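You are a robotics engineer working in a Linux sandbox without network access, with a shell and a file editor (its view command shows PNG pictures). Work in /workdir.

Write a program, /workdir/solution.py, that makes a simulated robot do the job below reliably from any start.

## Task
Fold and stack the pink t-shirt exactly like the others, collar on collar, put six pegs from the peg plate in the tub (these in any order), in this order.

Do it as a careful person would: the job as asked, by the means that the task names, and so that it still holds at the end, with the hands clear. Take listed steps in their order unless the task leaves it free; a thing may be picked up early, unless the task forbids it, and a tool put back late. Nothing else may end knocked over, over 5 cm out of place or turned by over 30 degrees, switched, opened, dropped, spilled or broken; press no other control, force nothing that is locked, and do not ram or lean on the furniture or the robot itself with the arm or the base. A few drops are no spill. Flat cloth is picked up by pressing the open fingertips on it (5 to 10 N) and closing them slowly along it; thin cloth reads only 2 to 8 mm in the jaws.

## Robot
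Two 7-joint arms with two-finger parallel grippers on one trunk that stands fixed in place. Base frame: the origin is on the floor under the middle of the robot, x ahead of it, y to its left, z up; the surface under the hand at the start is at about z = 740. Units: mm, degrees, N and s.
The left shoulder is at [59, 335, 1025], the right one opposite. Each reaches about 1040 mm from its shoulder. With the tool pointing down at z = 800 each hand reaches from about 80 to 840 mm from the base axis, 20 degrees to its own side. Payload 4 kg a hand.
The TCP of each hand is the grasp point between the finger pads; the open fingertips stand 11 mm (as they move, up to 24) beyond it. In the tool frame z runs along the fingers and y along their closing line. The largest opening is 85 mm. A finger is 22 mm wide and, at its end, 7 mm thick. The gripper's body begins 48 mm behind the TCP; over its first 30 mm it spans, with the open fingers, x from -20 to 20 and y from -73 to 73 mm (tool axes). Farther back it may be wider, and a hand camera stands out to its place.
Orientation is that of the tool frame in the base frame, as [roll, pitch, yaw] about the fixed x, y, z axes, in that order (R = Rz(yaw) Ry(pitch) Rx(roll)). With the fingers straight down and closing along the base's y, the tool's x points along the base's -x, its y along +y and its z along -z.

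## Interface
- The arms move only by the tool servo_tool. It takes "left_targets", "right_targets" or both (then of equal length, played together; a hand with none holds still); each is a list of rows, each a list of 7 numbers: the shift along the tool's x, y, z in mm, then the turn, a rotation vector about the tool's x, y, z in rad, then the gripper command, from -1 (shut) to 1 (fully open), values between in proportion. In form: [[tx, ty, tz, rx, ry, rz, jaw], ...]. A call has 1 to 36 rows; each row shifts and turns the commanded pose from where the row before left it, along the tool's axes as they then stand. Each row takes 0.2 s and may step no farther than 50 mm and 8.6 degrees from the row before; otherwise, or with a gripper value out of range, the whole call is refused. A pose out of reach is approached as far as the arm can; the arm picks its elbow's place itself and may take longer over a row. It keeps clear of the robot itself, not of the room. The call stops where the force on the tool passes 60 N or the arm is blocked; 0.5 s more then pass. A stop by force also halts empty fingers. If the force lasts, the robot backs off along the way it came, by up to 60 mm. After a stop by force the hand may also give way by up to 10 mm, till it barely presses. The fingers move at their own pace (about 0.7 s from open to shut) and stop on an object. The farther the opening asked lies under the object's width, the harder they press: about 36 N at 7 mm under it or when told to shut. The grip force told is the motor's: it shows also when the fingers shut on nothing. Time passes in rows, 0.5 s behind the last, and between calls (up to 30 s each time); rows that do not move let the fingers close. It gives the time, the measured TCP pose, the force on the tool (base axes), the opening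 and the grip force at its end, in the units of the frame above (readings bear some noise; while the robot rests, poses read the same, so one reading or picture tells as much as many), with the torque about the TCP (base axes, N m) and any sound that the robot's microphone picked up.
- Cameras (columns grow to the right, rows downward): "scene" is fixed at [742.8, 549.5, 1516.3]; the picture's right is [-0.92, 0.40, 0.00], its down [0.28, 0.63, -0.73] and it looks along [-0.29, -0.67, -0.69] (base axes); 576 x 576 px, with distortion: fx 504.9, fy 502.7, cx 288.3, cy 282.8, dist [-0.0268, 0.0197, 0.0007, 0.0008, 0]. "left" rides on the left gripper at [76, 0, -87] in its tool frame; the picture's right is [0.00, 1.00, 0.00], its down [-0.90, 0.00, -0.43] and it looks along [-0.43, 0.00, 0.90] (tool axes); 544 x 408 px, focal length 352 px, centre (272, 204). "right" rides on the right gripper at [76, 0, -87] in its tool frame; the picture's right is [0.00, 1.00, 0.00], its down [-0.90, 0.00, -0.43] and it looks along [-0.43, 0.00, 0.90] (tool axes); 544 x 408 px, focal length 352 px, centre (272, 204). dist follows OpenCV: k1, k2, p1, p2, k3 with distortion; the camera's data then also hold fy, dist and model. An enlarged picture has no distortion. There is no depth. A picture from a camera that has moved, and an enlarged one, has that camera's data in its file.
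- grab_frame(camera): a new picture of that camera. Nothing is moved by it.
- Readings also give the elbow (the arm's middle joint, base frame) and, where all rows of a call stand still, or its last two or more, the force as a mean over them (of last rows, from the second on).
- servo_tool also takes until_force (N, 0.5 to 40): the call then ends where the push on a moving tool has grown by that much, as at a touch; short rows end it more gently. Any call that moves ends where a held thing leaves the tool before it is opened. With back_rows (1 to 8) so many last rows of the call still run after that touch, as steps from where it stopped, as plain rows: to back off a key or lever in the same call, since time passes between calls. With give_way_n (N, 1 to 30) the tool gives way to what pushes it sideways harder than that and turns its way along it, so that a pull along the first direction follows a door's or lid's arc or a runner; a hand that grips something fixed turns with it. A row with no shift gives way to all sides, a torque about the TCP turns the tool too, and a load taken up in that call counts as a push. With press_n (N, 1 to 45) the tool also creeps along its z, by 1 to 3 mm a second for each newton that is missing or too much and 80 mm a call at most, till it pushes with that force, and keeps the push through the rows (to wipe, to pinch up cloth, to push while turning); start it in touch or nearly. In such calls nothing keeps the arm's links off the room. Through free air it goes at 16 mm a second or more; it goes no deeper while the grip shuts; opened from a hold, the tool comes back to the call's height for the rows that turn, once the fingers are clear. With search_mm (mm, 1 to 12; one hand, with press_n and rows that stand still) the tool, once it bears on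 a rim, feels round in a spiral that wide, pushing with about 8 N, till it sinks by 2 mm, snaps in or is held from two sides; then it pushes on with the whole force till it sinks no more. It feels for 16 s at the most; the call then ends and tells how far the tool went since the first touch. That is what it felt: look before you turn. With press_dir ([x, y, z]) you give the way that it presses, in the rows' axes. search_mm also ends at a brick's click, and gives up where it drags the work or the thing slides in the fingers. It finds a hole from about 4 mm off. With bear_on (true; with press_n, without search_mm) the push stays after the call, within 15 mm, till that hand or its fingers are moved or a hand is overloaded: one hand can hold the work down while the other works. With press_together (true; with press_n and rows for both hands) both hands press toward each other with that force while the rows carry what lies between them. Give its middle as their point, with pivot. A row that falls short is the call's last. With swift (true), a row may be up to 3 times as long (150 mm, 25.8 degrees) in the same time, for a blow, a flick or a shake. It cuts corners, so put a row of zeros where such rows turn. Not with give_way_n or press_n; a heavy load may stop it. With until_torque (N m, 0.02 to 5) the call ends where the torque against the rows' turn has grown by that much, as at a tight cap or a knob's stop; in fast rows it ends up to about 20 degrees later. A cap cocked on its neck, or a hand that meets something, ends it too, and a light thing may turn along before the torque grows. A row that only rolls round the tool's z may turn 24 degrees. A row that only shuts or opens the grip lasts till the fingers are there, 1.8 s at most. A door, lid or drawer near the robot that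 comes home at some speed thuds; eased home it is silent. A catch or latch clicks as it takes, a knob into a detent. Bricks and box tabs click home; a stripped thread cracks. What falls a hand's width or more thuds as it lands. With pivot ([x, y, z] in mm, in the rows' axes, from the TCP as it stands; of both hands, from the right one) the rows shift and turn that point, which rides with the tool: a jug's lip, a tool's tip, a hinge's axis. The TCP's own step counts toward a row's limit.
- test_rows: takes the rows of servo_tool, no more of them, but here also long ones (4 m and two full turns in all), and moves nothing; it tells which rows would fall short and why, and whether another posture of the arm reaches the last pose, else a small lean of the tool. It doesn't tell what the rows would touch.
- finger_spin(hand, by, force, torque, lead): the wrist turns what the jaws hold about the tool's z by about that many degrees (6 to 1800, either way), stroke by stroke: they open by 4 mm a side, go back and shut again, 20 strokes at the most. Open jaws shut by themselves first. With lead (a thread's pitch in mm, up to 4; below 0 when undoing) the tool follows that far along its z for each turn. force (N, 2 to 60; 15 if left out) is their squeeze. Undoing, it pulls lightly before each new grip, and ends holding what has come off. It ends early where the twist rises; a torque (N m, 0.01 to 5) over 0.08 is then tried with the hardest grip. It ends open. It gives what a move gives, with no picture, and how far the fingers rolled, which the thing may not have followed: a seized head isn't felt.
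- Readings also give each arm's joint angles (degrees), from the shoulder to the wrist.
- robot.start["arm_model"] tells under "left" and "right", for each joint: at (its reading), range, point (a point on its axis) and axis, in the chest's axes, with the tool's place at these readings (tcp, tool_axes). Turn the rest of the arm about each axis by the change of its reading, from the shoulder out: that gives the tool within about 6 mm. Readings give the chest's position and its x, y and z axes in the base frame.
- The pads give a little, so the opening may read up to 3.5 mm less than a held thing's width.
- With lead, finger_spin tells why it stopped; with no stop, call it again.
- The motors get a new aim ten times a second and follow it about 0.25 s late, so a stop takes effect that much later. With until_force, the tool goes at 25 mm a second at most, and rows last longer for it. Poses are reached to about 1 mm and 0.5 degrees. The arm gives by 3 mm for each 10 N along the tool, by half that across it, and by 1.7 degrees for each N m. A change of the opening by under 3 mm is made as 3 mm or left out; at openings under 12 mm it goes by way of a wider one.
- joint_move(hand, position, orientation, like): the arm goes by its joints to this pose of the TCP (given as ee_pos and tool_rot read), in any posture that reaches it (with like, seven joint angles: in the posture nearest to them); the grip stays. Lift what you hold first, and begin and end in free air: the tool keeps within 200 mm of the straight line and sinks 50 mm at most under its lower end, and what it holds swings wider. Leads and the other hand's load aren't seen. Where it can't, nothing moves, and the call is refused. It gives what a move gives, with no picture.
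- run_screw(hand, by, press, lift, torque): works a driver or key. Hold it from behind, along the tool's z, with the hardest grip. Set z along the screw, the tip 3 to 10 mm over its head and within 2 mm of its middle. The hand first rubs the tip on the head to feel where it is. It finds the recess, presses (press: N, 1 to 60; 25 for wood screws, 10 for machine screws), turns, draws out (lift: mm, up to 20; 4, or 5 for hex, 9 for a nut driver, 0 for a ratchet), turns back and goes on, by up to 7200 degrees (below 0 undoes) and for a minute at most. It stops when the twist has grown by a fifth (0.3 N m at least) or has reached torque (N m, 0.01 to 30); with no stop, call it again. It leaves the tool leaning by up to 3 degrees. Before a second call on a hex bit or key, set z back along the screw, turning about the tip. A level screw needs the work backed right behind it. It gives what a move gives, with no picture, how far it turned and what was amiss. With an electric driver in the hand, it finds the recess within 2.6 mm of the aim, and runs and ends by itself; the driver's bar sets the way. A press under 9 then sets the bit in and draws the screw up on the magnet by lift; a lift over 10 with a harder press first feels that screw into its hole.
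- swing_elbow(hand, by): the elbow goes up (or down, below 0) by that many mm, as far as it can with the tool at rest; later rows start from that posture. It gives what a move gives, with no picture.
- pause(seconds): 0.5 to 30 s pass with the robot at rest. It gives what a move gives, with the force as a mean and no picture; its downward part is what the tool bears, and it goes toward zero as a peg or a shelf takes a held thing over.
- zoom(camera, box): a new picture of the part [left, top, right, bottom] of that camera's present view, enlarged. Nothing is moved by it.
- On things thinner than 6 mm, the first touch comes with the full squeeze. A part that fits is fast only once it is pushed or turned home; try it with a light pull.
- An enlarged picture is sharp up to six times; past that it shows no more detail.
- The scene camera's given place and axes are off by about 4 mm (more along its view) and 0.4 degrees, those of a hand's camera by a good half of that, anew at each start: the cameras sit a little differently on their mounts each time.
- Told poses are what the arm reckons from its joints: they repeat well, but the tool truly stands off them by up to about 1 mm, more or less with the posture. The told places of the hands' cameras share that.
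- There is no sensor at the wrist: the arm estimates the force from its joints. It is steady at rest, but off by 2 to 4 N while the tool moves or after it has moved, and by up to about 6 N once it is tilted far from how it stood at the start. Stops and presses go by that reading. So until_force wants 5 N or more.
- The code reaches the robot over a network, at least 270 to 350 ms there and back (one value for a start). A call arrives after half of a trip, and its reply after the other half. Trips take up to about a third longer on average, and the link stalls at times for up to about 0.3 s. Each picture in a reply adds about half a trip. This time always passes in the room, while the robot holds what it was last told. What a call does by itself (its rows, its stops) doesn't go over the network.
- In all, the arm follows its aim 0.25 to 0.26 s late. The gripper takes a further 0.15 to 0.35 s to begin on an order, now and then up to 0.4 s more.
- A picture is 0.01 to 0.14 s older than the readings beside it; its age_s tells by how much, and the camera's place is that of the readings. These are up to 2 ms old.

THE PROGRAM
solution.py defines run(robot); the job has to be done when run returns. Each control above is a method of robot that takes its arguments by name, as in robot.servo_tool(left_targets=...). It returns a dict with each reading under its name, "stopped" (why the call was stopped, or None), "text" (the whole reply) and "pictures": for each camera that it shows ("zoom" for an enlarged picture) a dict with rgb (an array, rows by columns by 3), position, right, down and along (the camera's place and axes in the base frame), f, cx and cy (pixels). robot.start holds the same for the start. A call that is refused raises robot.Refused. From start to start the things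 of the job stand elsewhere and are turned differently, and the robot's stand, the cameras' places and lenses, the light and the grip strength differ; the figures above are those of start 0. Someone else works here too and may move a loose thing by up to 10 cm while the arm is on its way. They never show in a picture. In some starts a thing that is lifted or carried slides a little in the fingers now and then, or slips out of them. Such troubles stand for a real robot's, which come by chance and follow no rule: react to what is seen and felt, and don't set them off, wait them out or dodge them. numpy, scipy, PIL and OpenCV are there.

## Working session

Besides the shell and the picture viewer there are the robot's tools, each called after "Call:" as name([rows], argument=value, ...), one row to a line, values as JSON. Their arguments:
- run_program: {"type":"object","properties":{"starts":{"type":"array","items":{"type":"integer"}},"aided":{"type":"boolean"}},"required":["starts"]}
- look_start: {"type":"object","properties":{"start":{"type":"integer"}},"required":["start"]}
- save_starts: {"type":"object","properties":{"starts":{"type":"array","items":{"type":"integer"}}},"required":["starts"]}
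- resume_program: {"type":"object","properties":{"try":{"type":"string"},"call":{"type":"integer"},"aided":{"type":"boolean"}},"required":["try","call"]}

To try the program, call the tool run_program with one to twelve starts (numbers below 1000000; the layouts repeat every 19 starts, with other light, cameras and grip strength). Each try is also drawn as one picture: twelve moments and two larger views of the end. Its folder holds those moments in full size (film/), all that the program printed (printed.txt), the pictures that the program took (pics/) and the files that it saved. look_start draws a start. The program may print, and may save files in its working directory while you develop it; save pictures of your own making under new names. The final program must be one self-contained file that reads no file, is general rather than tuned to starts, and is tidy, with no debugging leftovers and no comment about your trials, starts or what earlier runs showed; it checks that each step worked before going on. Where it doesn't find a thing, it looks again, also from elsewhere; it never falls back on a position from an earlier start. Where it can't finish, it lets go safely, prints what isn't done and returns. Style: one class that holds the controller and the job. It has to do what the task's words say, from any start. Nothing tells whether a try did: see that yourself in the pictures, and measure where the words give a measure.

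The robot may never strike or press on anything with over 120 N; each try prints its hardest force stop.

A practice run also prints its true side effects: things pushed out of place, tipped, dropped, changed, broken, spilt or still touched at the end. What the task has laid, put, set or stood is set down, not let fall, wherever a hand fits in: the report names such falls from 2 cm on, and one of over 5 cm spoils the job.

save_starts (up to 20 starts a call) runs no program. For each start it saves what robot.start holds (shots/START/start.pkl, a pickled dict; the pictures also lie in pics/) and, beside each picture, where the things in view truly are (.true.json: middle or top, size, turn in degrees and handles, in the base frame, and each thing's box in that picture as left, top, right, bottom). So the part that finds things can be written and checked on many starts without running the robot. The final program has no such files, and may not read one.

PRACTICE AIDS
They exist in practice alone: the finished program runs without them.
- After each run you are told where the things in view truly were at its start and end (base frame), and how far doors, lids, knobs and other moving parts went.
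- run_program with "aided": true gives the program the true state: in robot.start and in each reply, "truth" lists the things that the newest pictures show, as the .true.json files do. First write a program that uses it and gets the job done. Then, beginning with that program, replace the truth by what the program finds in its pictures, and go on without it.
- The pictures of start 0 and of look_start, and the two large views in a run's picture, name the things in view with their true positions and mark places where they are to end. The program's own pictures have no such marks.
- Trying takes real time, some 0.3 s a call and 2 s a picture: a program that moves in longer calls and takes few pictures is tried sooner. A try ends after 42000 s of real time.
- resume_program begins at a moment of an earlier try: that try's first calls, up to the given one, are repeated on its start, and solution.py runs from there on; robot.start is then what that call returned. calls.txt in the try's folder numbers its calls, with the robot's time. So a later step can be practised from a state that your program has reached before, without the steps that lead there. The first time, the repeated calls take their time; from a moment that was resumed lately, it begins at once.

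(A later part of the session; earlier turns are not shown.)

View /workdir/tmp/v.png

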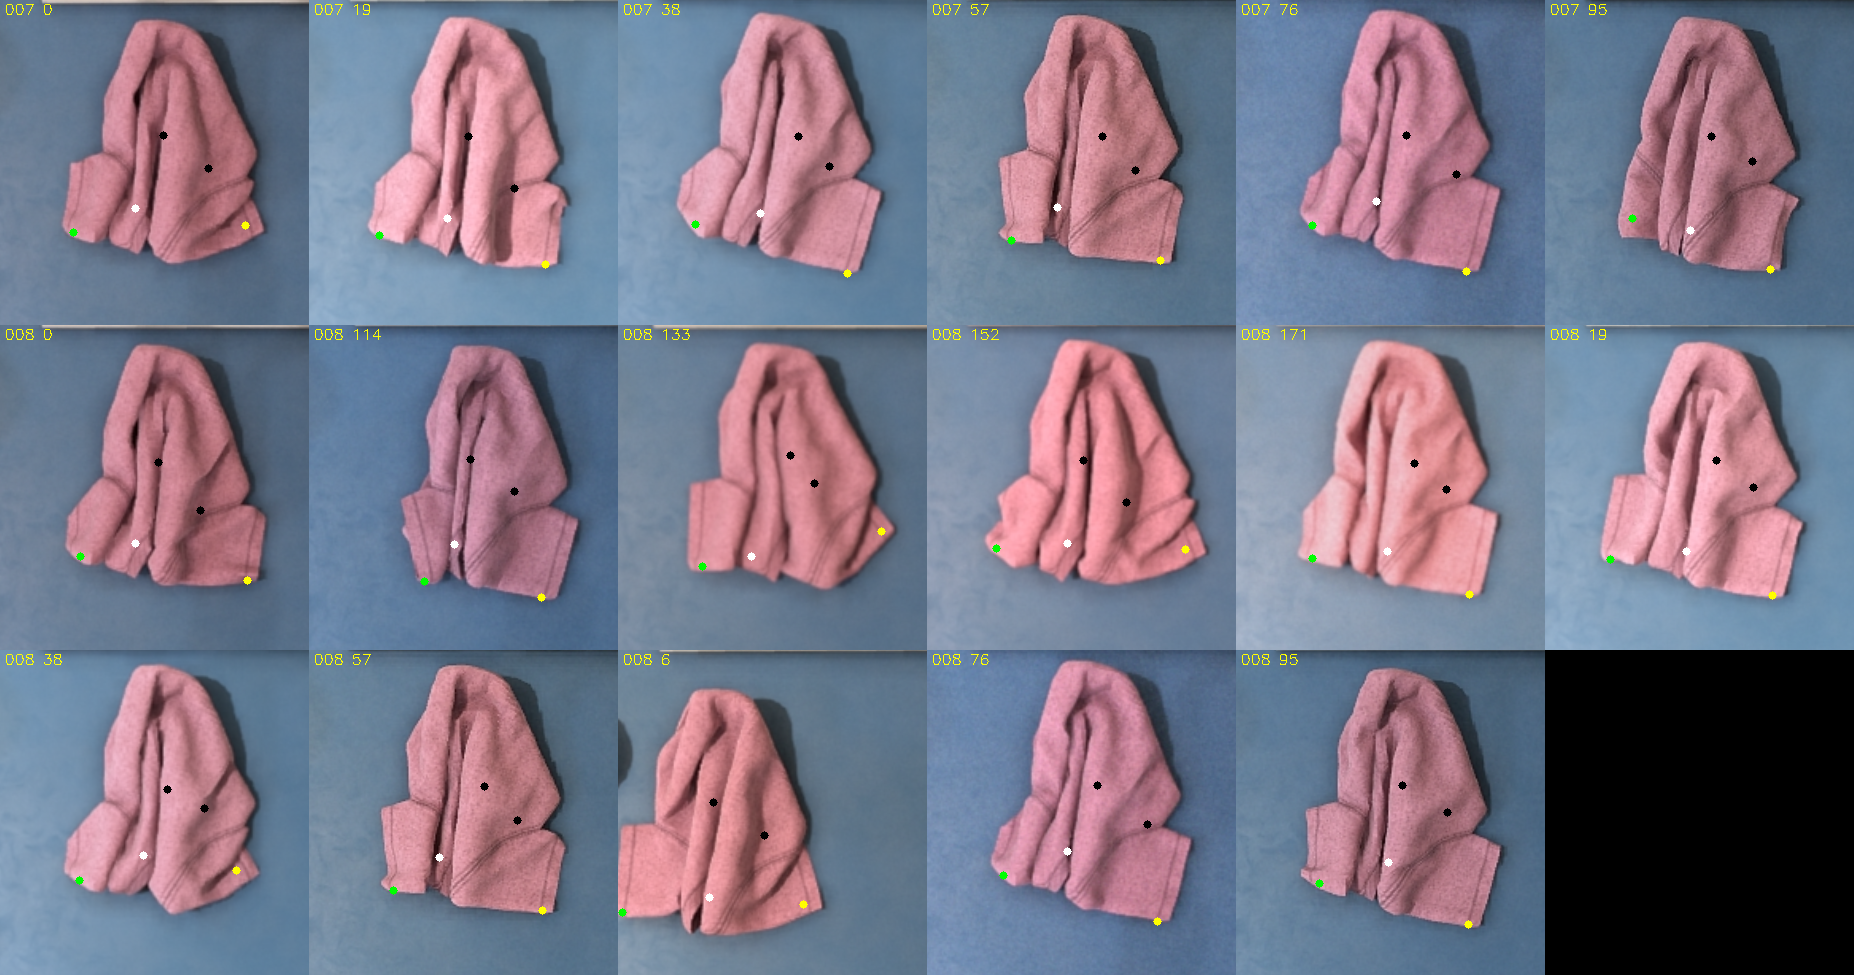

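View /workdir/tmp/v1.png

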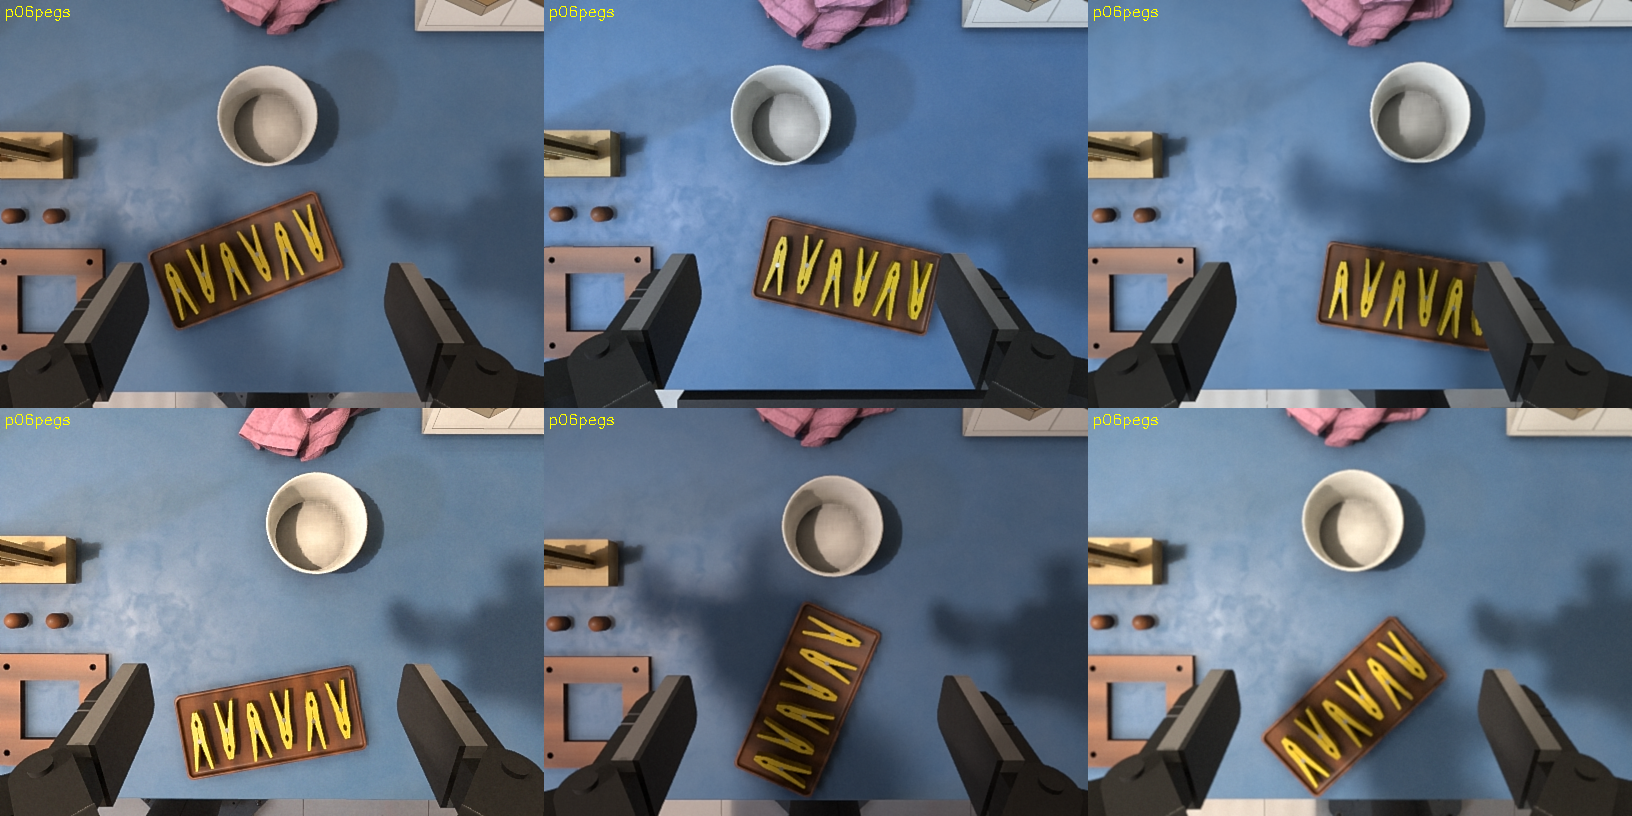

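```bash
cd /workdir; cat core.py; cat see.py
```

```text
import numpy as np, cv2
from scipy import ndimage
from scipy.spatial.transform import Rotation

HANDS = ("left", "right")
SHOULDER = {"left": np.array([59.0, 335.0, 1025.0]), "right": np.array([59.0, -335.0, 1025.0])}
UPPER_ARM, FOREARM, WRIST_TO_TCP = 421.0, 314.0, 310.0
CAMERA_IN_TOOL = np.array([76.0, 0.0, -87.0])

def unit(deg):
    return np.array([np.cos(np.radians(deg)), np.sin(np.radians(deg))])
def bearing(v):
    return float(np.degrees(np.arctan2(v[1], v[0])))
def wrap(deg, period=360.0):
    return (deg + period / 2) % period - period / 2
def norm(v):
    return float(np.linalg.norm(v))

class Core:
    """A pose is (x, y, z, az, lean x, lean y, opening)."""
    def __init__(self, robot):
        self.robot = robot
        self.now = robot.start
        self.table = 740.0
        self.aim = {h: self.measured(h, 180.0 if h == "right" else -180.0) for h in HANDS}

    @staticmethod
    def axes(pose):
        c, s = unit(pose[3])
        upright = np.array([[c, s, 0.0], [s, -c, 0.0], [0.0, 0.0, -1.0]])
        return Rotation.from_rotvec([pose[5], -pose[4], 0.0], degrees=True).as_matrix() @ upright

    def measured(self, hand, near_az):
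        axes = Rotation.from_euler("xyz", self.now[hand + "_tool_rot"], degrees=True).as_matrix()
        z = axes[:, 2]
        lean = z[:2] / max(norm(z[:2]), 1e-9) * np.degrees(np.arctan2(norm(z[:2]), -z[2]))
        upright = Rotation.from_rotvec([-lean[1], lean[0], 0.0], degrees=True).as_matrix() @ axes
        az = near_az + wrap(bearing(upright[:2, 0]) - near_az)
        return np.array([*self.now[hand + "_ee_pos"], az, *lean, self.now[hand + "_opening"]])

    def strain(self, hand, pose):
        """How far (mm or degrees) a pose lies outside the arm's comfortable range; 0 inside."""
        z = self.axes(pose)[:, 2]
        arm = pose[:3] - WRIST_TO_TCP * z - SHOULDER[hand]
        d = norm(arm)
        if not 275 <= d <= 712:
            return max(275 - d, d - 712)
        u = arm / d
        up = np.array([0.0, 0.0, 1.0]) - u[2] * u
        along = (d * d + FOREARM ** 2 - UPPER_ARM ** 2) / (2 * d)
        fore = along * u - np.sqrt(FOREARM ** 2 - along ** 2) * up / norm(up)
        return max(0.0, np.degrees(np.arccos(np.clip(fore @ z / FOREARM, -1, 1))) - 106)

    def outward(self, hand, point):
        return bearing(np.asarray(point[:2]) - SHOULDER[hand][:2])

    def pose(self, hand, point, az=None, opening=None, lean=0.0):
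        """The pose at a point with the least lean (away from the shoulder) that the arm allows."""
        out = self.outward(hand, point)
        az = self.aim[hand][3] if az is None else az
        opening = self.aim[hand][6] if opening is None else opening
        options = [np.array([*point, az, *(t * unit(out)), opening])
                   for t in sorted(range(-45, 111, 3), key=lambda t: abs(t - lean))]
        for option in options:
            if self.strain(hand, option) == 0:
                return option
        return min(options, key=lambda option: self.strain(hand, option))

    def shifted(self, pose, by=(0, 0, 0), opening=None):
        pose = pose.copy()
        pose[:3] += by
        if opening is not None:
            pose[6] = opening
        return pose

    def move(self, routes, step=48.0, **options):
        """Takes the hands through their waypoints together. A waypoint may be (pose, step)."""
        swift = step > 50
        turn = 24.0 if swift else 8.0
        routes = {h: r if isinstance(r, list) else [r] for h, r in routes.items()}
        paths = {h: [self.aim[h]] for h in routes}
        for k in range(max(len(r) for r in routes.values())):
            goals, rows = {}, 1
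            for h, route in routes.items():
                goal = route[min(k, len(route) - 1)]
                goal, pace = goal if isinstance(goal, tuple) else (goal, step)
                change = goal - paths[h][-1]
                rows = max(rows, norm(change[:3]) / pace, (abs(change[3]) + norm(change[4:6])) / turn)
                goals[h] = goal
            for h, goal in goals.items():
                part = np.linspace(paths[h][-1], goal, int(np.ceil(rows - 1e-6)) + 1)[1:]
                part[:, 6] = goal[6]
                paths[h].extend(part)
        if swift:
            options["swift"] = True
        count = len(next(iter(paths.values()))) - 1
        for first in range(0, count, 36):
            parts = {h: p[first:first + 37] for h, p in paths.items()}
            self.now = self.robot.servo_tool(**{h + "_targets": self.rows(p) for h, p in parts.items()}, **options)
            short = any("out of reach" in key for key in self.now)
            for h, part in parts.items():
                self.aim[h] = part[-1].copy()
                if self.now["stopped"] or short or "press_n" in options:
                    self.aim[h][:6] = self.measured(h, self.az_by_path(h, part))[:6]
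            self.moved()
            if self.now["stopped"]:
                return False
        return not short

    def swing(self, hand, pose):
        """Goes to a pose by the joints, into the posture with the elbow up and the wrist unwound."""
        side = 1 if hand == "right" else -1
        axes = self.axes(pose)
        out = self.outward(hand, pose[:3] - WRIST_TO_TCP * axes[:, 2])
        like = [side * out, 15, 0, 80, 0, 80, float(np.clip(side * (pose[3] - out), -170, 170))]
        try:
            self.now = self.robot.joint_move(hand=hand, position=[float(v) for v in pose[:3]], like=like,
                                             orientation=Rotation.from_matrix(axes).as_euler("xyz", degrees=True).tolist())
        except self.robot.Refused as refusal:
            self.refused(refusal)
            return False
        self.aim[hand][:6] = self.measured(hand, pose[3])[:6] if self.now["stopped"] else pose[:6]
        self.moved()
        return not self.now["stopped"]

    def refused(self, refusal):
        pass

    def az_by_path(self, hand, path):
        here = np.array(self.now[hand + "_ee_pos"])
        return min(path, key=lambda p: norm(p[:3] - here))[3]

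    def rows(self, path):
        rows = []
        for a, b in zip(path, path[1:]):
            axes = self.axes(a)
            turn = Rotation.from_matrix(axes.T @ self.axes(b)).as_rotvec()
            rows.append([float(v) for v in (*(axes.T @ (b[:3] - a[:3])), *turn, np.clip(b[6] / 42.5 - 1, -1, 1))])
        return rows

    def moved(self):
        pass

    @staticmethod
    def tip_length(opening):
        return 24.2 - 57.15 * (1 - np.sqrt(1 - (opening / 114.3 - 0.103) ** 2))

    def touch_pose(self, hand, spot, across, opening, z=None, slack=30):
        """The pose whose fingertips stand on a spot and close along the bearing `across`, or nearly."""
        z = self.table if z is None else z
        out = self.outward(hand, spot)
        best = None
        for off in sorted(range(-slack, slack + 1, 10), key=abs):
            for side in (90, -90):
                az = out + wrap(across + off + side - out)
                if abs(az - out) > 150:
                    continue
                for tilt in (0, 8, -8, 16, -16, 24, -24, 30, 36, 42, 48, 54):
                    c, s = unit(tilt)
                    tip = self.tip_length(opening)
                    edge = np.sign(tilt) * 9.0
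                    back = tip * s - edge * c * min(1.0, abs(tilt) / 16)
                    pose = np.array([*(np.asarray(spot[:2]) - back * unit(az)), z + tip * c + edge * s, az, *(tilt * unit(az)), opening])
                    strain = self.strain(hand, pose)
                    cost = 10 * strain + abs(off) + 0.5 * abs(tilt) + 0.1 * abs(az - out)
                    if best is None or cost < best[0]:
                        best = (cost, pose)
                    if strain == 0:
                        break
        return best[1]
import numpy as np, cv2
from scipy import ndimage
from scipy.optimize import least_squares
from scipy.spatial import cKDTree
from core import unit, bearing, wrap, norm

HALF_SHIRT = np.array([(0, 13), (51, 0), (62, 13), (135, 44), (247, 114), (198, 195), (162, 185), (162, 437), (0, 437)], float)

def tints(picture):
    """Per pixel: log(red / green) and log(blue / green)."""
    log = np.log(cv2.GaussianBlur(picture["rgb"].astype(np.float32), (0, 0), 0.7) + 4)
    return log[..., 0] - log[..., 1], log[..., 2] - log[..., 1]

def pink(picture):
    red, blue = tints(picture)
    return ndimage.binary_opening((red > 0.16) & (red < 0.95) & (blue > -0.12) & (red + blue > 0.27), iterations=1)

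def ground(picture, pixels, z):
    """Where the rays through these pixels (column, row) meet the level z."""
    flat = (np.asarray(pixels, float).reshape(-1, 2) + 0.5 - [picture["cx"], picture["cy"]]) / [picture["f"], picture.get("fy", picture["f"])]
    if "dist" in picture:
        flat = cv2.undistortPoints(flat[:, None], np.eye(3), np.array(picture["dist"], float))[:, 0]
    rays = flat[:, :1] * picture["right"] + flat[:, 1:] * picture["down"] + picture["along"]
    place = np.asarray(picture["position"], float)
    return place[:2] + rays[:, :2] * ((z - place[2]) / rays[:, 2])[:, None]

def resample(ring, step):
    ring = np.vstack([ring, ring[:1]])
    way = np.r_[0, np.cumsum(np.linalg.norm(np.diff(ring, axis=0), axis=1))]
    at = np.arange(0, way[-1], step)
    return np.c_[np.interp(at, way, ring[:, 0]), np.interp(at, way, ring[:, 1])]

def outline(picture, mask, z):
    rings, _ = cv2.findContours(mask.astype(np.uint8), cv2.RETR_EXTERNAL, cv2.CHAIN_APPROX_NONE)
    if not rings:
        return None
    ring = ndimage.gaussian_filter1d(max(rings, key=cv2.contourArea)[:, 0].astype(float), 1.2, axis=0, mode="wrap")
    return resample(ground(picture, ring, z), 1.0)

def area(ring):
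    return cv2.contourArea(ring.astype(np.float32))

def middle(ring):
    m = cv2.moments(ring.astype(np.float32))
    return np.array([m["m10"], m["m01"]]) / m["m00"]

def place(frame, points):
    """A frame is (x, y, bearing of v); its points are (u, v), with u a quarter turn clockwise from v."""
    return frame[:2] + np.asarray(points, float) @ np.array([unit(frame[2] - 90), unit(frame[2])])

def local(frame, points):
    return (np.asarray(points, float) - frame[:2]) @ np.array([unit(frame[2] - 90), unit(frame[2])]).T

def register(model, ring, frame):
    """Moves the frame till its model points lie on the ring. Also gives each point's distance from it."""
    tree = cKDTree(ring)
    for scale in (15.0, 3.0):
        frame = frame + least_squares(lambda d: tree.query(place(frame + d - 100, model))[0], np.full(3, 100.0),
                                      loss="cauchy", f_scale=scale, diff_step=0.004, x_scale=[1, 1, 0.3], max_nfev=25).x - 100
    return frame, tree.query(place(frame, model))[0]

SHIRT = resample(np.vstack([HALF_SHIRT, HALF_SHIRT[::-1] * [-1, 1]]), 8.0)

def fit_shirt(ring):
    tree = cKDTree(ring)
    frames = [np.r_[middle(ring) - middle(SHIRT)[1] * unit(t), t] for t in range(0, 360, 10)]
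    frames.sort(key=lambda f: np.minimum(tree.query(place(f, SHIRT))[0], 40).mean())
    return min((register(SHIRT, ring, f) for f in frames[:2]), key=lambda fit: np.minimum(fit[1], 40).mean())
```

```bash
cd /workdir; cat dev.py; cat exp2.py; cat solution.py; cat fake.py; cat om.py; cat vis.py; nproc; free -g
```

```text
import os, time, pickle, re, traceback
from core import *
OFF={0:(0,0),1:(-50,0),2:(-50,0),3:(0,50),4:(-100,250),5:(0,350),6:(100,-150),7:(-50,300),8:(0,150),9:(-50,100),10:(-100,450),11:(0,-250),12:(-50,0),13:(-50,0),14:(0,100),15:(50,100),16:(-50,100),17:(50,0),18:(0,50)}
class DevMixin:
    def dev_init(s):
        s.t0=time.time(); s.f=open('log.txt','a'); s.start=int(re.search(r'start(\d+)',os.getcwd()).group(1)); s.off=np.array(OFF[s.start%19],float); s.np=0; s.tag=''; s.ncall=0
    def log(s,*a): print(*a,file=s.f,flush=True)
    def shirt(s):
        for t in s.now.get('truth') or []:
            if t['name'].startswith('pink'): return t
    def moved(s):
        l=s.now; i=lambda v:' '.join(str(int(round(x))) for x in v); t=s.shirt()
        msg=[l['stopped'] or '']+[k[:25]+':'+str(v)[:110] for k,v in l.items() if 'out of reach' in k or 'sound' in k or 'heard' in k]
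        s.log(f"{time.time()-s.t0:5.0f} t{l['time_s']:6.1f} {s.tag:8}",*(f"|{h[0]} {i(l[h+'_ee_pos'])} F {i(l[h+'_contact_force'])} o{l[h+'_opening']:.1f}" for h in HANDS),('|C '+', '.join(i(c) for c in t['own_corners']+[t['neck']])+f" open{t['lies_open']}") if t and 'own_corners' in t else '',*(m[:150] for m in msg))
    def pic(s,cam,name='',box=None):
        r=s.robot.zoom(camera=cam,box=box) if box else s.robot.grab_frame(camera=cam)
        p=r['pictures']['zoom' if box else cam]
        if r.get('truth'): s.now['truth']=r['truth']
        n=f'p{s.np:02d}{name}'; s.np+=1
        pickle.dump({'pic':p,'truth':r.get('truth'),'aim':dict(s.aim)},open(n+'.pkl','wb')); cv2.imwrite(n+'.png',p['rgb'][:,:,::-1]); return p
class Dev(DevMixin,Core):
    def __init__(s,robot):
        Core.__init__(s,robot); s.dev_init()
        s.c=np.array([525,-335])+s.off
    def P(s,x,y): return np.array([x,y])+s.off
    def corners(s): return np.array(s.shirt()['own_corners'],float)
    def unwind(s):
        s.move({'right':s.pose('right',(450,-330,1100),0),'left':s.pose('left',(450,300,1100),0)},140)
    def park_pose(s,h,op=85): return s.pose(h,(430,260 if h=='left' else -600,1150),-20 if h=='left' else -20,op,lean=20)
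    def view_pose(s,h='right'):
        return np.array([s.c[0]-70,s.c[1],1310,0,25,0,85.])
    def look(s,name='',park=True):
        s.move({'right':s.view_pose(),**({'left':s.park_pose('left')} if park else {})},140); return s.pic('right',name)
    def pinch(s,spots,opening=40,press=3.0,rate=10):
        "spots: hand->(xy,across)"
        T={h:s.touch_pose(h,xy,a,opening) for h,(xy,a) in spots.items()}
        s.move({h:s.shifted(t,(0,0,70)) for h,t in T.items()},140)
        R={}
        for h,t in T.items():
            R[h]=[s.shifted(t,(0,0,12)),(s.shifted(t,(0,0,-press)),8),s.shifted(t,(0,0,-press))]
            for o in list(np.arange(opening-rate,0,-rate))+[0,0]:
                R[h].append(s.shifted(t,(0,0,-press+s.tip_length(o)-s.tip_length(opening)),o))
        s.move(R); return T
    def grab_heap(s,h='right'):
        c=np.array(s.shirt()['centre']); out=s.outward(h,c)
        g=s.pose(h,(c[0]-6,c[1],825),out,85,lean=35)
        s.move({h:[s.pose(h,(c[0]-80,c[1]-20,1000),out,85,lean=35)]},140)
        s.move({h:[s.shifted(g,(-30,-10,50)),(g,30),s.shifted(g,opening=0),s.shifted(g,(-15,0,60),0)]})
        s.move({h:[s.pose(h,(c[0]-60,c[1],1130),out,0,lean=35)]},100)
def guard(fn):
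    def run(robot):
        d=Dev(robot)
        try: fn(d)
        except Exception: d.log(traceback.format_exc()); print('EXC')
    return run
from dev import *
from see import *
SG={'left':1,'right':-1}
class X(Dev):
    def moved(s):
        l=s.now; i=lambda v:' '.join(str(int(round(x))) for x in v)
        msg=[l['stopped'] or '']+[k[:12]+':'+str(v)[:140] for k,v in l.items() if 'out of reach' in k]
        s.log(f"{time.time()-s.t0:5.0f} t{l['time_s']:6.1f} {s.tag:6}",*(f"|{h[0]} {i(l[h+'_ee_pos'])} F {i(l[h+'_contact_force'])} o{l[h+'_opening']:.1f}" for h in HANDS),*(m[:160] for m in msg))
    def see(s,name):
        s.tag='look'; p=s.look(name); s.prev=getattr(s,'ring',None); s.ring=outline(p,pink(p),746); return s.ring
    def pinch(s,spots,opening=40,press=3.0,rate=14,bias=1.0,slack=30):
        "spots: hand->(xy,inward bearing)"
        T={h:s.touch_pose(h,xy,a,opening,slack=slack) for h,(xy,a) in spots.items()}
        if not s.move({h:s.shifted(t,(0,0,80)) for h,t in T.items()},140): s.move({h:s.shifted(t,(0,0,80)) for h,t in T.items()})
        R={}
        for h,t in T.items():
            y=s.axes(t)[:,1]; z=s.axes(t)[:,2]; y=y*np.sign(y[:2]@unit(spots[h][1]))
            R[h]=[s.shifted(t,(0,0,16)),(s.shifted(t,(0,0,-press)),10),s.shifted(t,(0,0,-press))]
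            for o in list(np.arange(opening-rate,0,-rate))+[0,0,0]:
                R[h].append(s.shifted(t,np.array([0,0,-press])-z*(s.tip_length(o)-s.tip_length(opening))+y*bias*(opening-max(o,4))/2,o))
        s.move(R)
    def tip(s,h):
        return s.aim[h][:2]+s.axes(s.aim[h])[:2,2]*20
    def arc(s,moves,zend,n=7,step=35,hk=0.36):
        "moves: hand->(target xy, turn, end lean vector)"
        R={}
        for h,(b,turn,lean) in moves.items():
            a=s.aim[h].copy(); R[h]=[]; H=hk*norm(b-s.tip(h))
            e=np.array([*b,zend,a[3]+turn,*lean,0]) if lean is not None else s.pose(h,(*b,zend),a[3]+turn,0)
            if s.strain(h,e)>0: e=s.pose(h,(*b,zend),a[3]+turn,0)
            e[:3]=np.array([*b,zend])-s.axes(e)[:,2]*22
            for k in range(1,n+1):
                t=np.pi*k/n; w=(1-np.cos(t))/2*.7+.3*k/n; p=a+(e-a)*w; p[2]+=H*np.sin(t); p[6]=0
                if s.strain(h,p)>0 and k<n: p=s.pose(h,p[:3],p[3],0,lean=norm(p[4:6]))
                R[h].append(p)
        s.move(R,step)
    def let_go(s,ways,comb=0,op=40):
        R={}
        for h,w in ways.items():
            a=s.shifted(s.aim[h],opening=op); w=np.r_[w,0]
            R[h]=[a,a]+([(s.shifted(a,w*comb+(0,0,2)),14),s.shifted(a,w*(comb+10)+(0,0,60))] if comb else [s.shifted(a,w*6+(0,0,14)),s.shifted(a,w*15+(0,0,60))])
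        s.move(R)
    def turn_for(s,h,turn):
        "sign of a turn that keeps the wrist in its range"
        return -abs(turn)*np.sign(s.aim[h][3]-s.outward(h,s.aim[h]) or 1)
    def two_lay(s,span,length,xend,azs=None):
        def both(x,z,ln=45):
            return {h:s.pose(h,(x,s.cy+SG[h]*span/2,z),azs[h] if azs else None,0,lean=ln) for h in HANDS}
        x0=min(xend+length+10,s.P(742,0)[0])
        pts=[both(x0-60,760+length+40,30),both(x0,760+length),both(x0-40,740+length-50),both(xend+length*.5,740+length*.42,25),both(xend+40,800,0),both(xend,772,0)]
        s.move({h:[s.shifted(s.aim[h],(0,0,50)),pts[0][h]] for h in HANDS})
        s.move({h:[p[h] for p in pts[1:]] for h in HANDS},45)
    def to_flat(s,far=False):
        s.cy=s.c[1]+(35 if far else 15); by=s.c[1]+(70 if far else 0)
        s.unwind(); s.tag='heap'; s.grab_heap(); s.tag='lay'; x=lambda v:s.P(v,0)[0]-(30 if far else 0)
        s.move({'right':[s.pose('right',(x(420),by,1100),-90,0)]},100)
        s.move({'right':[s.pose('right',(x(420),by,1010),-90,0),s.pose('right',(x(560),by,900),-90,0),s.pose('right',(x(700),by,810),-90,0)]})
        s.let_go({'right':np.zeros(2)},op=70); s.see('a')
        C=s.corners(); cen=np.array(s.shirt()['neck'][:2]); S=sorted(C[2:],key=lambda p:-p[1]); sp={}
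        for h,p in zip(HANDS,S):
            u=p[:2]-cen; u/=norm(u); sp[h]=(p[:2]-u*12,bearing(-u))
        s.tag='pinch'; s.pinch(sp,bias=0.5); s.tag='lift'
        s.move({h:[s.shifted(s.aim[h],(0,0,60)),s.pose(h,(s.c[0],s.cy+SG[h]*200,1150),None,0,lean=30)] for h in HANDS})
        s.move({h:s.shifted(s.aim[h],(0,SG[h]*80,0)) for h in HANDS},10,until_force=5)
        span=s.aim['left'][1]-s.aim['right'][1]-15; s.log('span',span)
        s.tag='lay2'; s.two_lay(span,340,s.P(300,0)[0]); s.let_go({h:np.zeros(2) for h in HANDS}); s.see('b')
    def hem_flip(s,closing=45,turn=90,bias=1,comb=0,tuck=False):
        r=s.ring; S=[r[np.argmax(r@[1,SG[h]*.6])] for h in HANDS]; e=S[0]-S[1]; w=norm(e); e/=w; f=np.array([e[1],-e[0]]); sp={}
        for h,p in zip(HANDS,S):
            sp[h]=(p-f*11-SG[h]*e*11,bearing(-f)+SG[h]*closing)
        s.tag='phem'; s.pinch(sp,bias=bias); s.tag='lay3'
        azs={h:s.aim[h][3]-SG[h]*turn for h in HANDS}; s.log(azs,w)
        s.two_lay(322-26-bias*24,425,s.P(312,0)[0],azs)
        if tuck:
            for h in HANDS:
                s.tag='tuck'; s.arc({h:(np.array([s.P(312,0)[0],s.cy+SG[h]*30]),0,-SG[h]*np.array([0,25.]))},752,5,hk=.4); s.let_go({h:np.array([0,-SG[h]])})
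                if h=='left': s.move({h:s.park_pose(h)},140)
        else: s.let_go({h:np.array([-1.,0]) for h in HANDS},comb)
        s.see('c')
    def track(s,keep):
        m=local(s.F,s.prev[::6]); m=m[keep(m)]; F,d=register(m,s.ring,s.F); s.log('track',(F-s.F).round(1),np.median(d).round(1)); s.F=F
    def dirn(s,u,v): return place(s.F,(u,v))-s.F[:2]
    def sleeve_spot(s,sg,pick):
        m=local(s.F,s.ring); up=m[m[:,1]<260]; t=up[np.argmax(up@[sg,-.15])]
        if pick=='tip': return t+[-sg*13,4],(-sg,.1),247-26
        q=up[np.argmax(up@[sg*.85,.5])]; lo=up[np.argmax(np.where(sg*up[:,0]>175,up@[sg*.3,1],-999))]; c=(t+lo)/2
        c=up[np.argmin(np.linalg.norm(up-c,axis=1))]; return c+[-sg*12,-7],(-sg*.85,-.5),222-24
    def sleeve(s,sg,pick='tip',closing=0,turn=0,comb=0,hk=.36,L=88,extra=None):
        p,w,u=s.sleeve_spot(sg,pick); v=118 if pick=='tip' else 150
        sp={'right':(place(s.F,p),bearing(s.dirn(*w))+closing)}
        if extra: sp['left']=s.hem_spot(sg,0)
        s.tag='psl'; s.pinch(sp,bias=0 if closing else 1); s.tag='fsl'; d=s.dirn(-sg,0)
        M={'right':(place(s.F,(sg*(2*L-u+14),v)),s.turn_for('right',turn),None if not closing else -d*35)}
        if extra: M['left']=(place(s.F,(sg*32,420)),0,None)
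        s.arc(M,752 if sg>0 else 760,hk=hk); s.let_go({h:d for h in M},comb); s.see('d'); s.track(lambda m:sg*m[:,0]<55)
    def hem_spot(s,sg,closing):
        m=local(s.F,s.ring); lo=m[m[:,1]>300]; t=lo[np.argmax(lo@[sg,.7])]; near=m[np.linalg.norm(m-t,axis=1)<35]; w=near.mean(0)-t; w/=norm(w)
        return place(s.F,t+w*16),bearing(s.dirn(*w))+closing
    def hem(s,sg,closing=0,turn=0,comb=0,u=26,both=False):
        s.tag='phc'; d=s.dirn(-sg,0)
        if both:
            s.pinch({h:s.hem_spot(SG[h],0) for h in HANDS}); s.tag='fhc'
            for h in HANDS:
                s.arc({h:(place(s.F,(SG[h]*u,420)),0,None)},752,5,hk=.4); s.let_go({h:s.dirn(-SG[h],0)},comb)
                if h=='left': s.move({h:s.park_pose(h)},140)
        else:
            s.pinch({'right':s.hem_spot(sg,closing)},bias=0 if closing else 1); s.tag='fhc'
            s.arc({'right':(place(s.F,(sg*u,420)),s.turn_for('right',turn),None)},752,5,hk=.42); s.let_go({'right':d},comb)
        s.see('e'); s.track(lambda m:(m[:,1]<40)|((sg*m[:,0]<55)&(not both)))
    def half(s,mode,comb=0,turn=0):
        m=local(s.F,s.ring); lo=m[m[:,1]>380]; uc=(lo[:,0].min()+lo[:,0].max())/2 if len(lo) else 0; end=m[abs(m[:,0]-uc)<25][:,1].max(); s.log('hem end',uc,end); d=s.dirn(0,-1); s.tag='phalf'
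        if mode=='two':
            s.pinch({h:(place(s.F,(uc+SG[h]*62,end-16)),bearing(d)-SG[h]*35) for h in HANDS},bias=.5); M={h:(place(s.F,(SG[h]*62,42)),0,np.array([25.,-SG[h]*20])) for h in HANDS}
        elif mode=='v':
            s.pinch({'right':(place(s.F,(uc,end-14)),bearing(d))},50); M={'right':(place(s.F,(0,48)),s.turn_for('right',turn),np.array([20.,0]))}
        else:
            s.pinch({'right':(place(s.F,(uc,end-14)),bearing(d)+90)},60,bias=0); M={'right':(place(s.F,(0,32)),0,np.array([20.,0]))}
        s.tag='half'; s.arc(M,762,8); s.let_go({h:d for h in M},min(comb,25)); s.see('f')
    def transfer(s,depth=15,op=50,tilt=0,bias=1,pile=(487,-738),pa=28):
        m=local(s.F,s.ring); top=m[m[:,1]>150]; uc=(top[:,0].min()+top[:,0].max())/2; end=m[abs(m[:,0]-uc)<25][:,1].max(); s.log('fold',uc,end); ax=s.dirn(0,-1)
        s.tag='ptr'; s.pinch({'right':(place(s.F,(uc,end-depth)),bearing(ax))},op,bias=bias,slack=0)
        a=s.aim['right'].copy(); az=a[3]+wrap(pa+180-bearing(ax))
        if abs(az+45)>170: az-=360*np.sign(az+45)
        s.log('az',a[3],az); u=unit(pa); near=np.array(pile)-u*(114-22); s.tag='carry'
        def at(d,z,t): 
            p=np.array([*(near+u*d),z,az,*(u*t),0.]); p[:3]-=s.axes(p)[:,2]*20; return p
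        s.move({'right':[s.pose('right',(*(a[:2]+ax*25),a[2]+80)),s.pose('right',(*(a[:2]+ax*120),1080))]})
        s.move({'right':[at(200,1060,0)]},60); s.pic('scene','t')
        s.move({'right':[at(200,995,0),at(150,930,tilt*.4),at(60,850,tilt*.8),at(0,800,tilt)]},30)
        s.let_go({'right':-u},25 if tilt else 0,35)
        s.move({'right':np.array([pile[0]-60,pile[1],1080,0,25,0,85.])},140); s.pic('right','z'); s.pic('scene','z')
def guard(fn):
    def run(robot):
        d=X(robot)
        try: fn(d)
        except Exception: d.log(traceback.format_exc()); print('EXC')
    return run
import sys
sys.path.insert(0,'/workdir')
from exp2 import *
@guard
def run(d):
    d.refused=lambda r:d.log('REFUSED',str(r)[:300])
    J=lambda:d.log('   J',np.round(d.now['left_joint angles']),np.round(d.now['right_joint angles']))
    V=lambda x,y,ln,z=1310,az=0:np.array([x,y,z,az,ln,0,85.])
    d.swing('left',V(480,400,37)); J(); d.log(d.now['text'][:300] if d.start==0 else '')
    d.swing('right',V(480,-200,37)); J()
    d.pic('left','s'); d.pic('right','s'); d.pic('scene','s')
    d.move({'right':V(480,-650,37)},140); J(); d.pic('right','s')
    d.move({'right':V(*(d.P(487,-738)-[34,0]),25,1060)},140); J(); d.pic('right','pile')
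    d.swing('right',d.view_pose()); J(); d.pic('right','patch')
    t=d.P(540,20); h='left' if t[1]>120 else 'right'
    if h=='left': d.move({'right':d.park_pose('right')},140)
    d.move({h:V(t[0]-34,t[1],25,1110)},140); J(); d.pic(h,'pegs')
    if d.start==0:
        r=d.robot.test_rows(right_targets=[[0,0,100,0,0,0,1],[0,900,0,0,0,0,1],[0,0,0,0,0,3.0,1]]); d.log({k:v for k,v in r.items()})
        r=d.robot.test_rows(right_targets=[[0,0,100,0,0,0,1]]); d.log({k:v for k,v in r.items()})
# dry run of solution.py against canned pictures: catches exceptions, prints strain and row counts
import sys,os,pickle,glob,numpy as np
from scipy.spatial.transform import Rotation as Ro
class Fake:
    class Refused(Exception): pass
    def __init__(s,start,pics):
        s.start=pickle.load(open(f'/workdir/shots/{start%19}/start.pkl','rb')); s.st={k:v for k,v in s.start.items() if k!='pictures'}; s.pics=pics; s.n=0; s.st['stopped']=None
        s.st['truth']=s.start['truth']=pics[0]['truth']
    def servo_tool(s,**k):
        for h in('left','right'):
            rows=k.get(h+'_targets')
            if not rows: continue
            assert len(rows)<=36
            R=Ro.from_euler('xyz',s.st[h+'_tool_rot'],degrees=True); p=np.array(s.st[h+'_ee_pos'],float); m=3 if k.get('swift') else 1
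            for r in rows:
                assert np.isfinite(r).all() and np.linalg.norm(r[:3])<=50*m and np.degrees(np.linalg.norm(r[3:6]))<=8.6*m,r
                p=p+R.apply(r[:3]); R=R*Ro.from_rotvec(r[3:6])
            s.st[h+'_ee_pos']=list(p); s.st[h+'_tool_rot']=list(R.as_euler('xyz',degrees=True)); s.st[h+'_opening']=max(4,42.5*(r[6]+1))
        s.st['time_s']+=.2*len(rows or k['left_targets'])+.8; return dict(s.st)
    def grab_frame(s,camera):
        p=s.pics[min(s.n,len(s.pics)-1)]; s.n+=camera!='scene'; return dict(s.st,pictures={camera:p['pic']})
if __name__=='__main__':
    pics=[pickle.load(open(f,'rb')) for f in sorted(glob.glob(f'/workdir/runs/{sys.argv[1]}/p0[012]*.pkl'))]
    sys.path.insert(0,'/workdir'); import solution
    for st in map(int,sys.argv[2:]):
        os.makedirs(f'/tmp/fake_start{st}',exist_ok=True); os.chdir(f'/tmp/fake_start{st}'); os.system('rm -f *'); f=Fake(st,pics); solution.run(f); print(st,round(f.st['time_s']))
# ortho montage: om.py RUN 'glob' res  -> one row per start
import sys,glob,os,re
from vis import *
from dev import OFF
run,pat,res=sys.argv[1],sys.argv[2].split(','),float(sys.argv[3]); rows=[]
only=[int(a) for a in sys.argv[4:]]
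for r in sorted(glob.glob(f'runs/{run}_start*'),key=lambda r:int(r.split('start')[1])):
    s=int(r.split('start')[1]); o=OFF[s%19]; ims=[]
    if only and s not in only: continue
    for f in sorted(set(f for q in pat for f in glob.glob(f'{r}/p*{q}.pkl'))):
        p=pickle.load(open(f,'rb'))['pic']
        if 'dist' in p: continue
        B=(240+o[0],790+o[0],-620+o[1],-50+o[1]); z=744
        if f.endswith('z.pkl'): B=(240+o[0],790+o[0],-1000+o[1],-430+o[1]); z=795
        im=ortho(p,*B,res,z); cv2.putText(im,f'{s} '+os.path.basename(f)[:-4],(2,12),0,.4,(0,255,255),1); ims.append(im)
    if ims: rows.append(np.hstack(ims))
W=max(r.shape[1] for r in rows); cv2.imwrite('tmp/v.png',np.vstack([np.pad(r,((0,0),(0,W-r.shape[1]),(0,0))) for r in rows]))
import numpy as np, cv2, pickle, json
def project(p, X):
    X=np.asarray(X,float); d=X-np.array(p['position'])
    z=d@np.array(p['along']); z=np.where(z>1,z,np.nan); x=d@np.array(p['right'])/z; y=d@np.array(p['down'])/z
    if 'dist' in p:
        k1,k2,p1,p2,k3=p['dist']; r2=x*x+y*y; g=1+k1*r2+k2*r2**2+k3*r2**3
        bad=r2>1.5
        x,y=x*g+2*p1*x*y+p2*(r2+2*x*x), y*g+p1*(r2+2*y*y)+2*p2*x*y
        x=np.where(bad,np.nan,x)
    return np.stack([p['f']*x+p['cx'],p.get('fy',p['f'])*y+p['cy']],-1)
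def ortho(p,x0,x1,y0,y1,res=2,z=740):
    "image up=+x, left=+y"
    xs=np.arange(x1,x0,-res); ys=np.arange(y1,y0,-res)
    X=np.stack([*np.meshgrid(xs,ys,indexing='ij'),np.full((len(xs),len(ys)),z)],-1)
    uv=np.nan_to_num(project(p,X),nan=-99).astype(np.float32)-0.5
    return cv2.remap(p['rgb'],uv[...,0],uv[...,1],cv2.INTER_LINEAR)[:,:,::-1].copy()
def grid(im,x0,x1,y0,y1,res,st=100):
    for x in range(int(np.ceil(x0/st))*st,int(x1),st):
        v=int((x1-x)/res); cv2.line(im,(0,v),(8,v),(0,255,255),1); cv2.putText(im,str(x),(10,v+4),0,.35,(0,255,255),1)
        for y in range(int(np.ceil(y0/st))*st,int(y1),st):
            u=int((y1-y)/res); cv2.circle(im,(u,v),1,(0,255,255),-1)
    for y in range(int(np.ceil(y0/st))*st,int(y1),st):
        u=int((y1-y)/res); cv2.putText(im,str(y),(u-12,10),0,.35,(0,255,255),1)
    return im
def loadpic(base):
    p=json.load(open(base+'.json')); p['rgb']=cv2.imread(base+'.png')[:,:,::-1].copy(); return p
2
               total        used        free      shared  buff/cache   available
Mem:               3           0           3           0           0           3
Swap:              0           0           0
```

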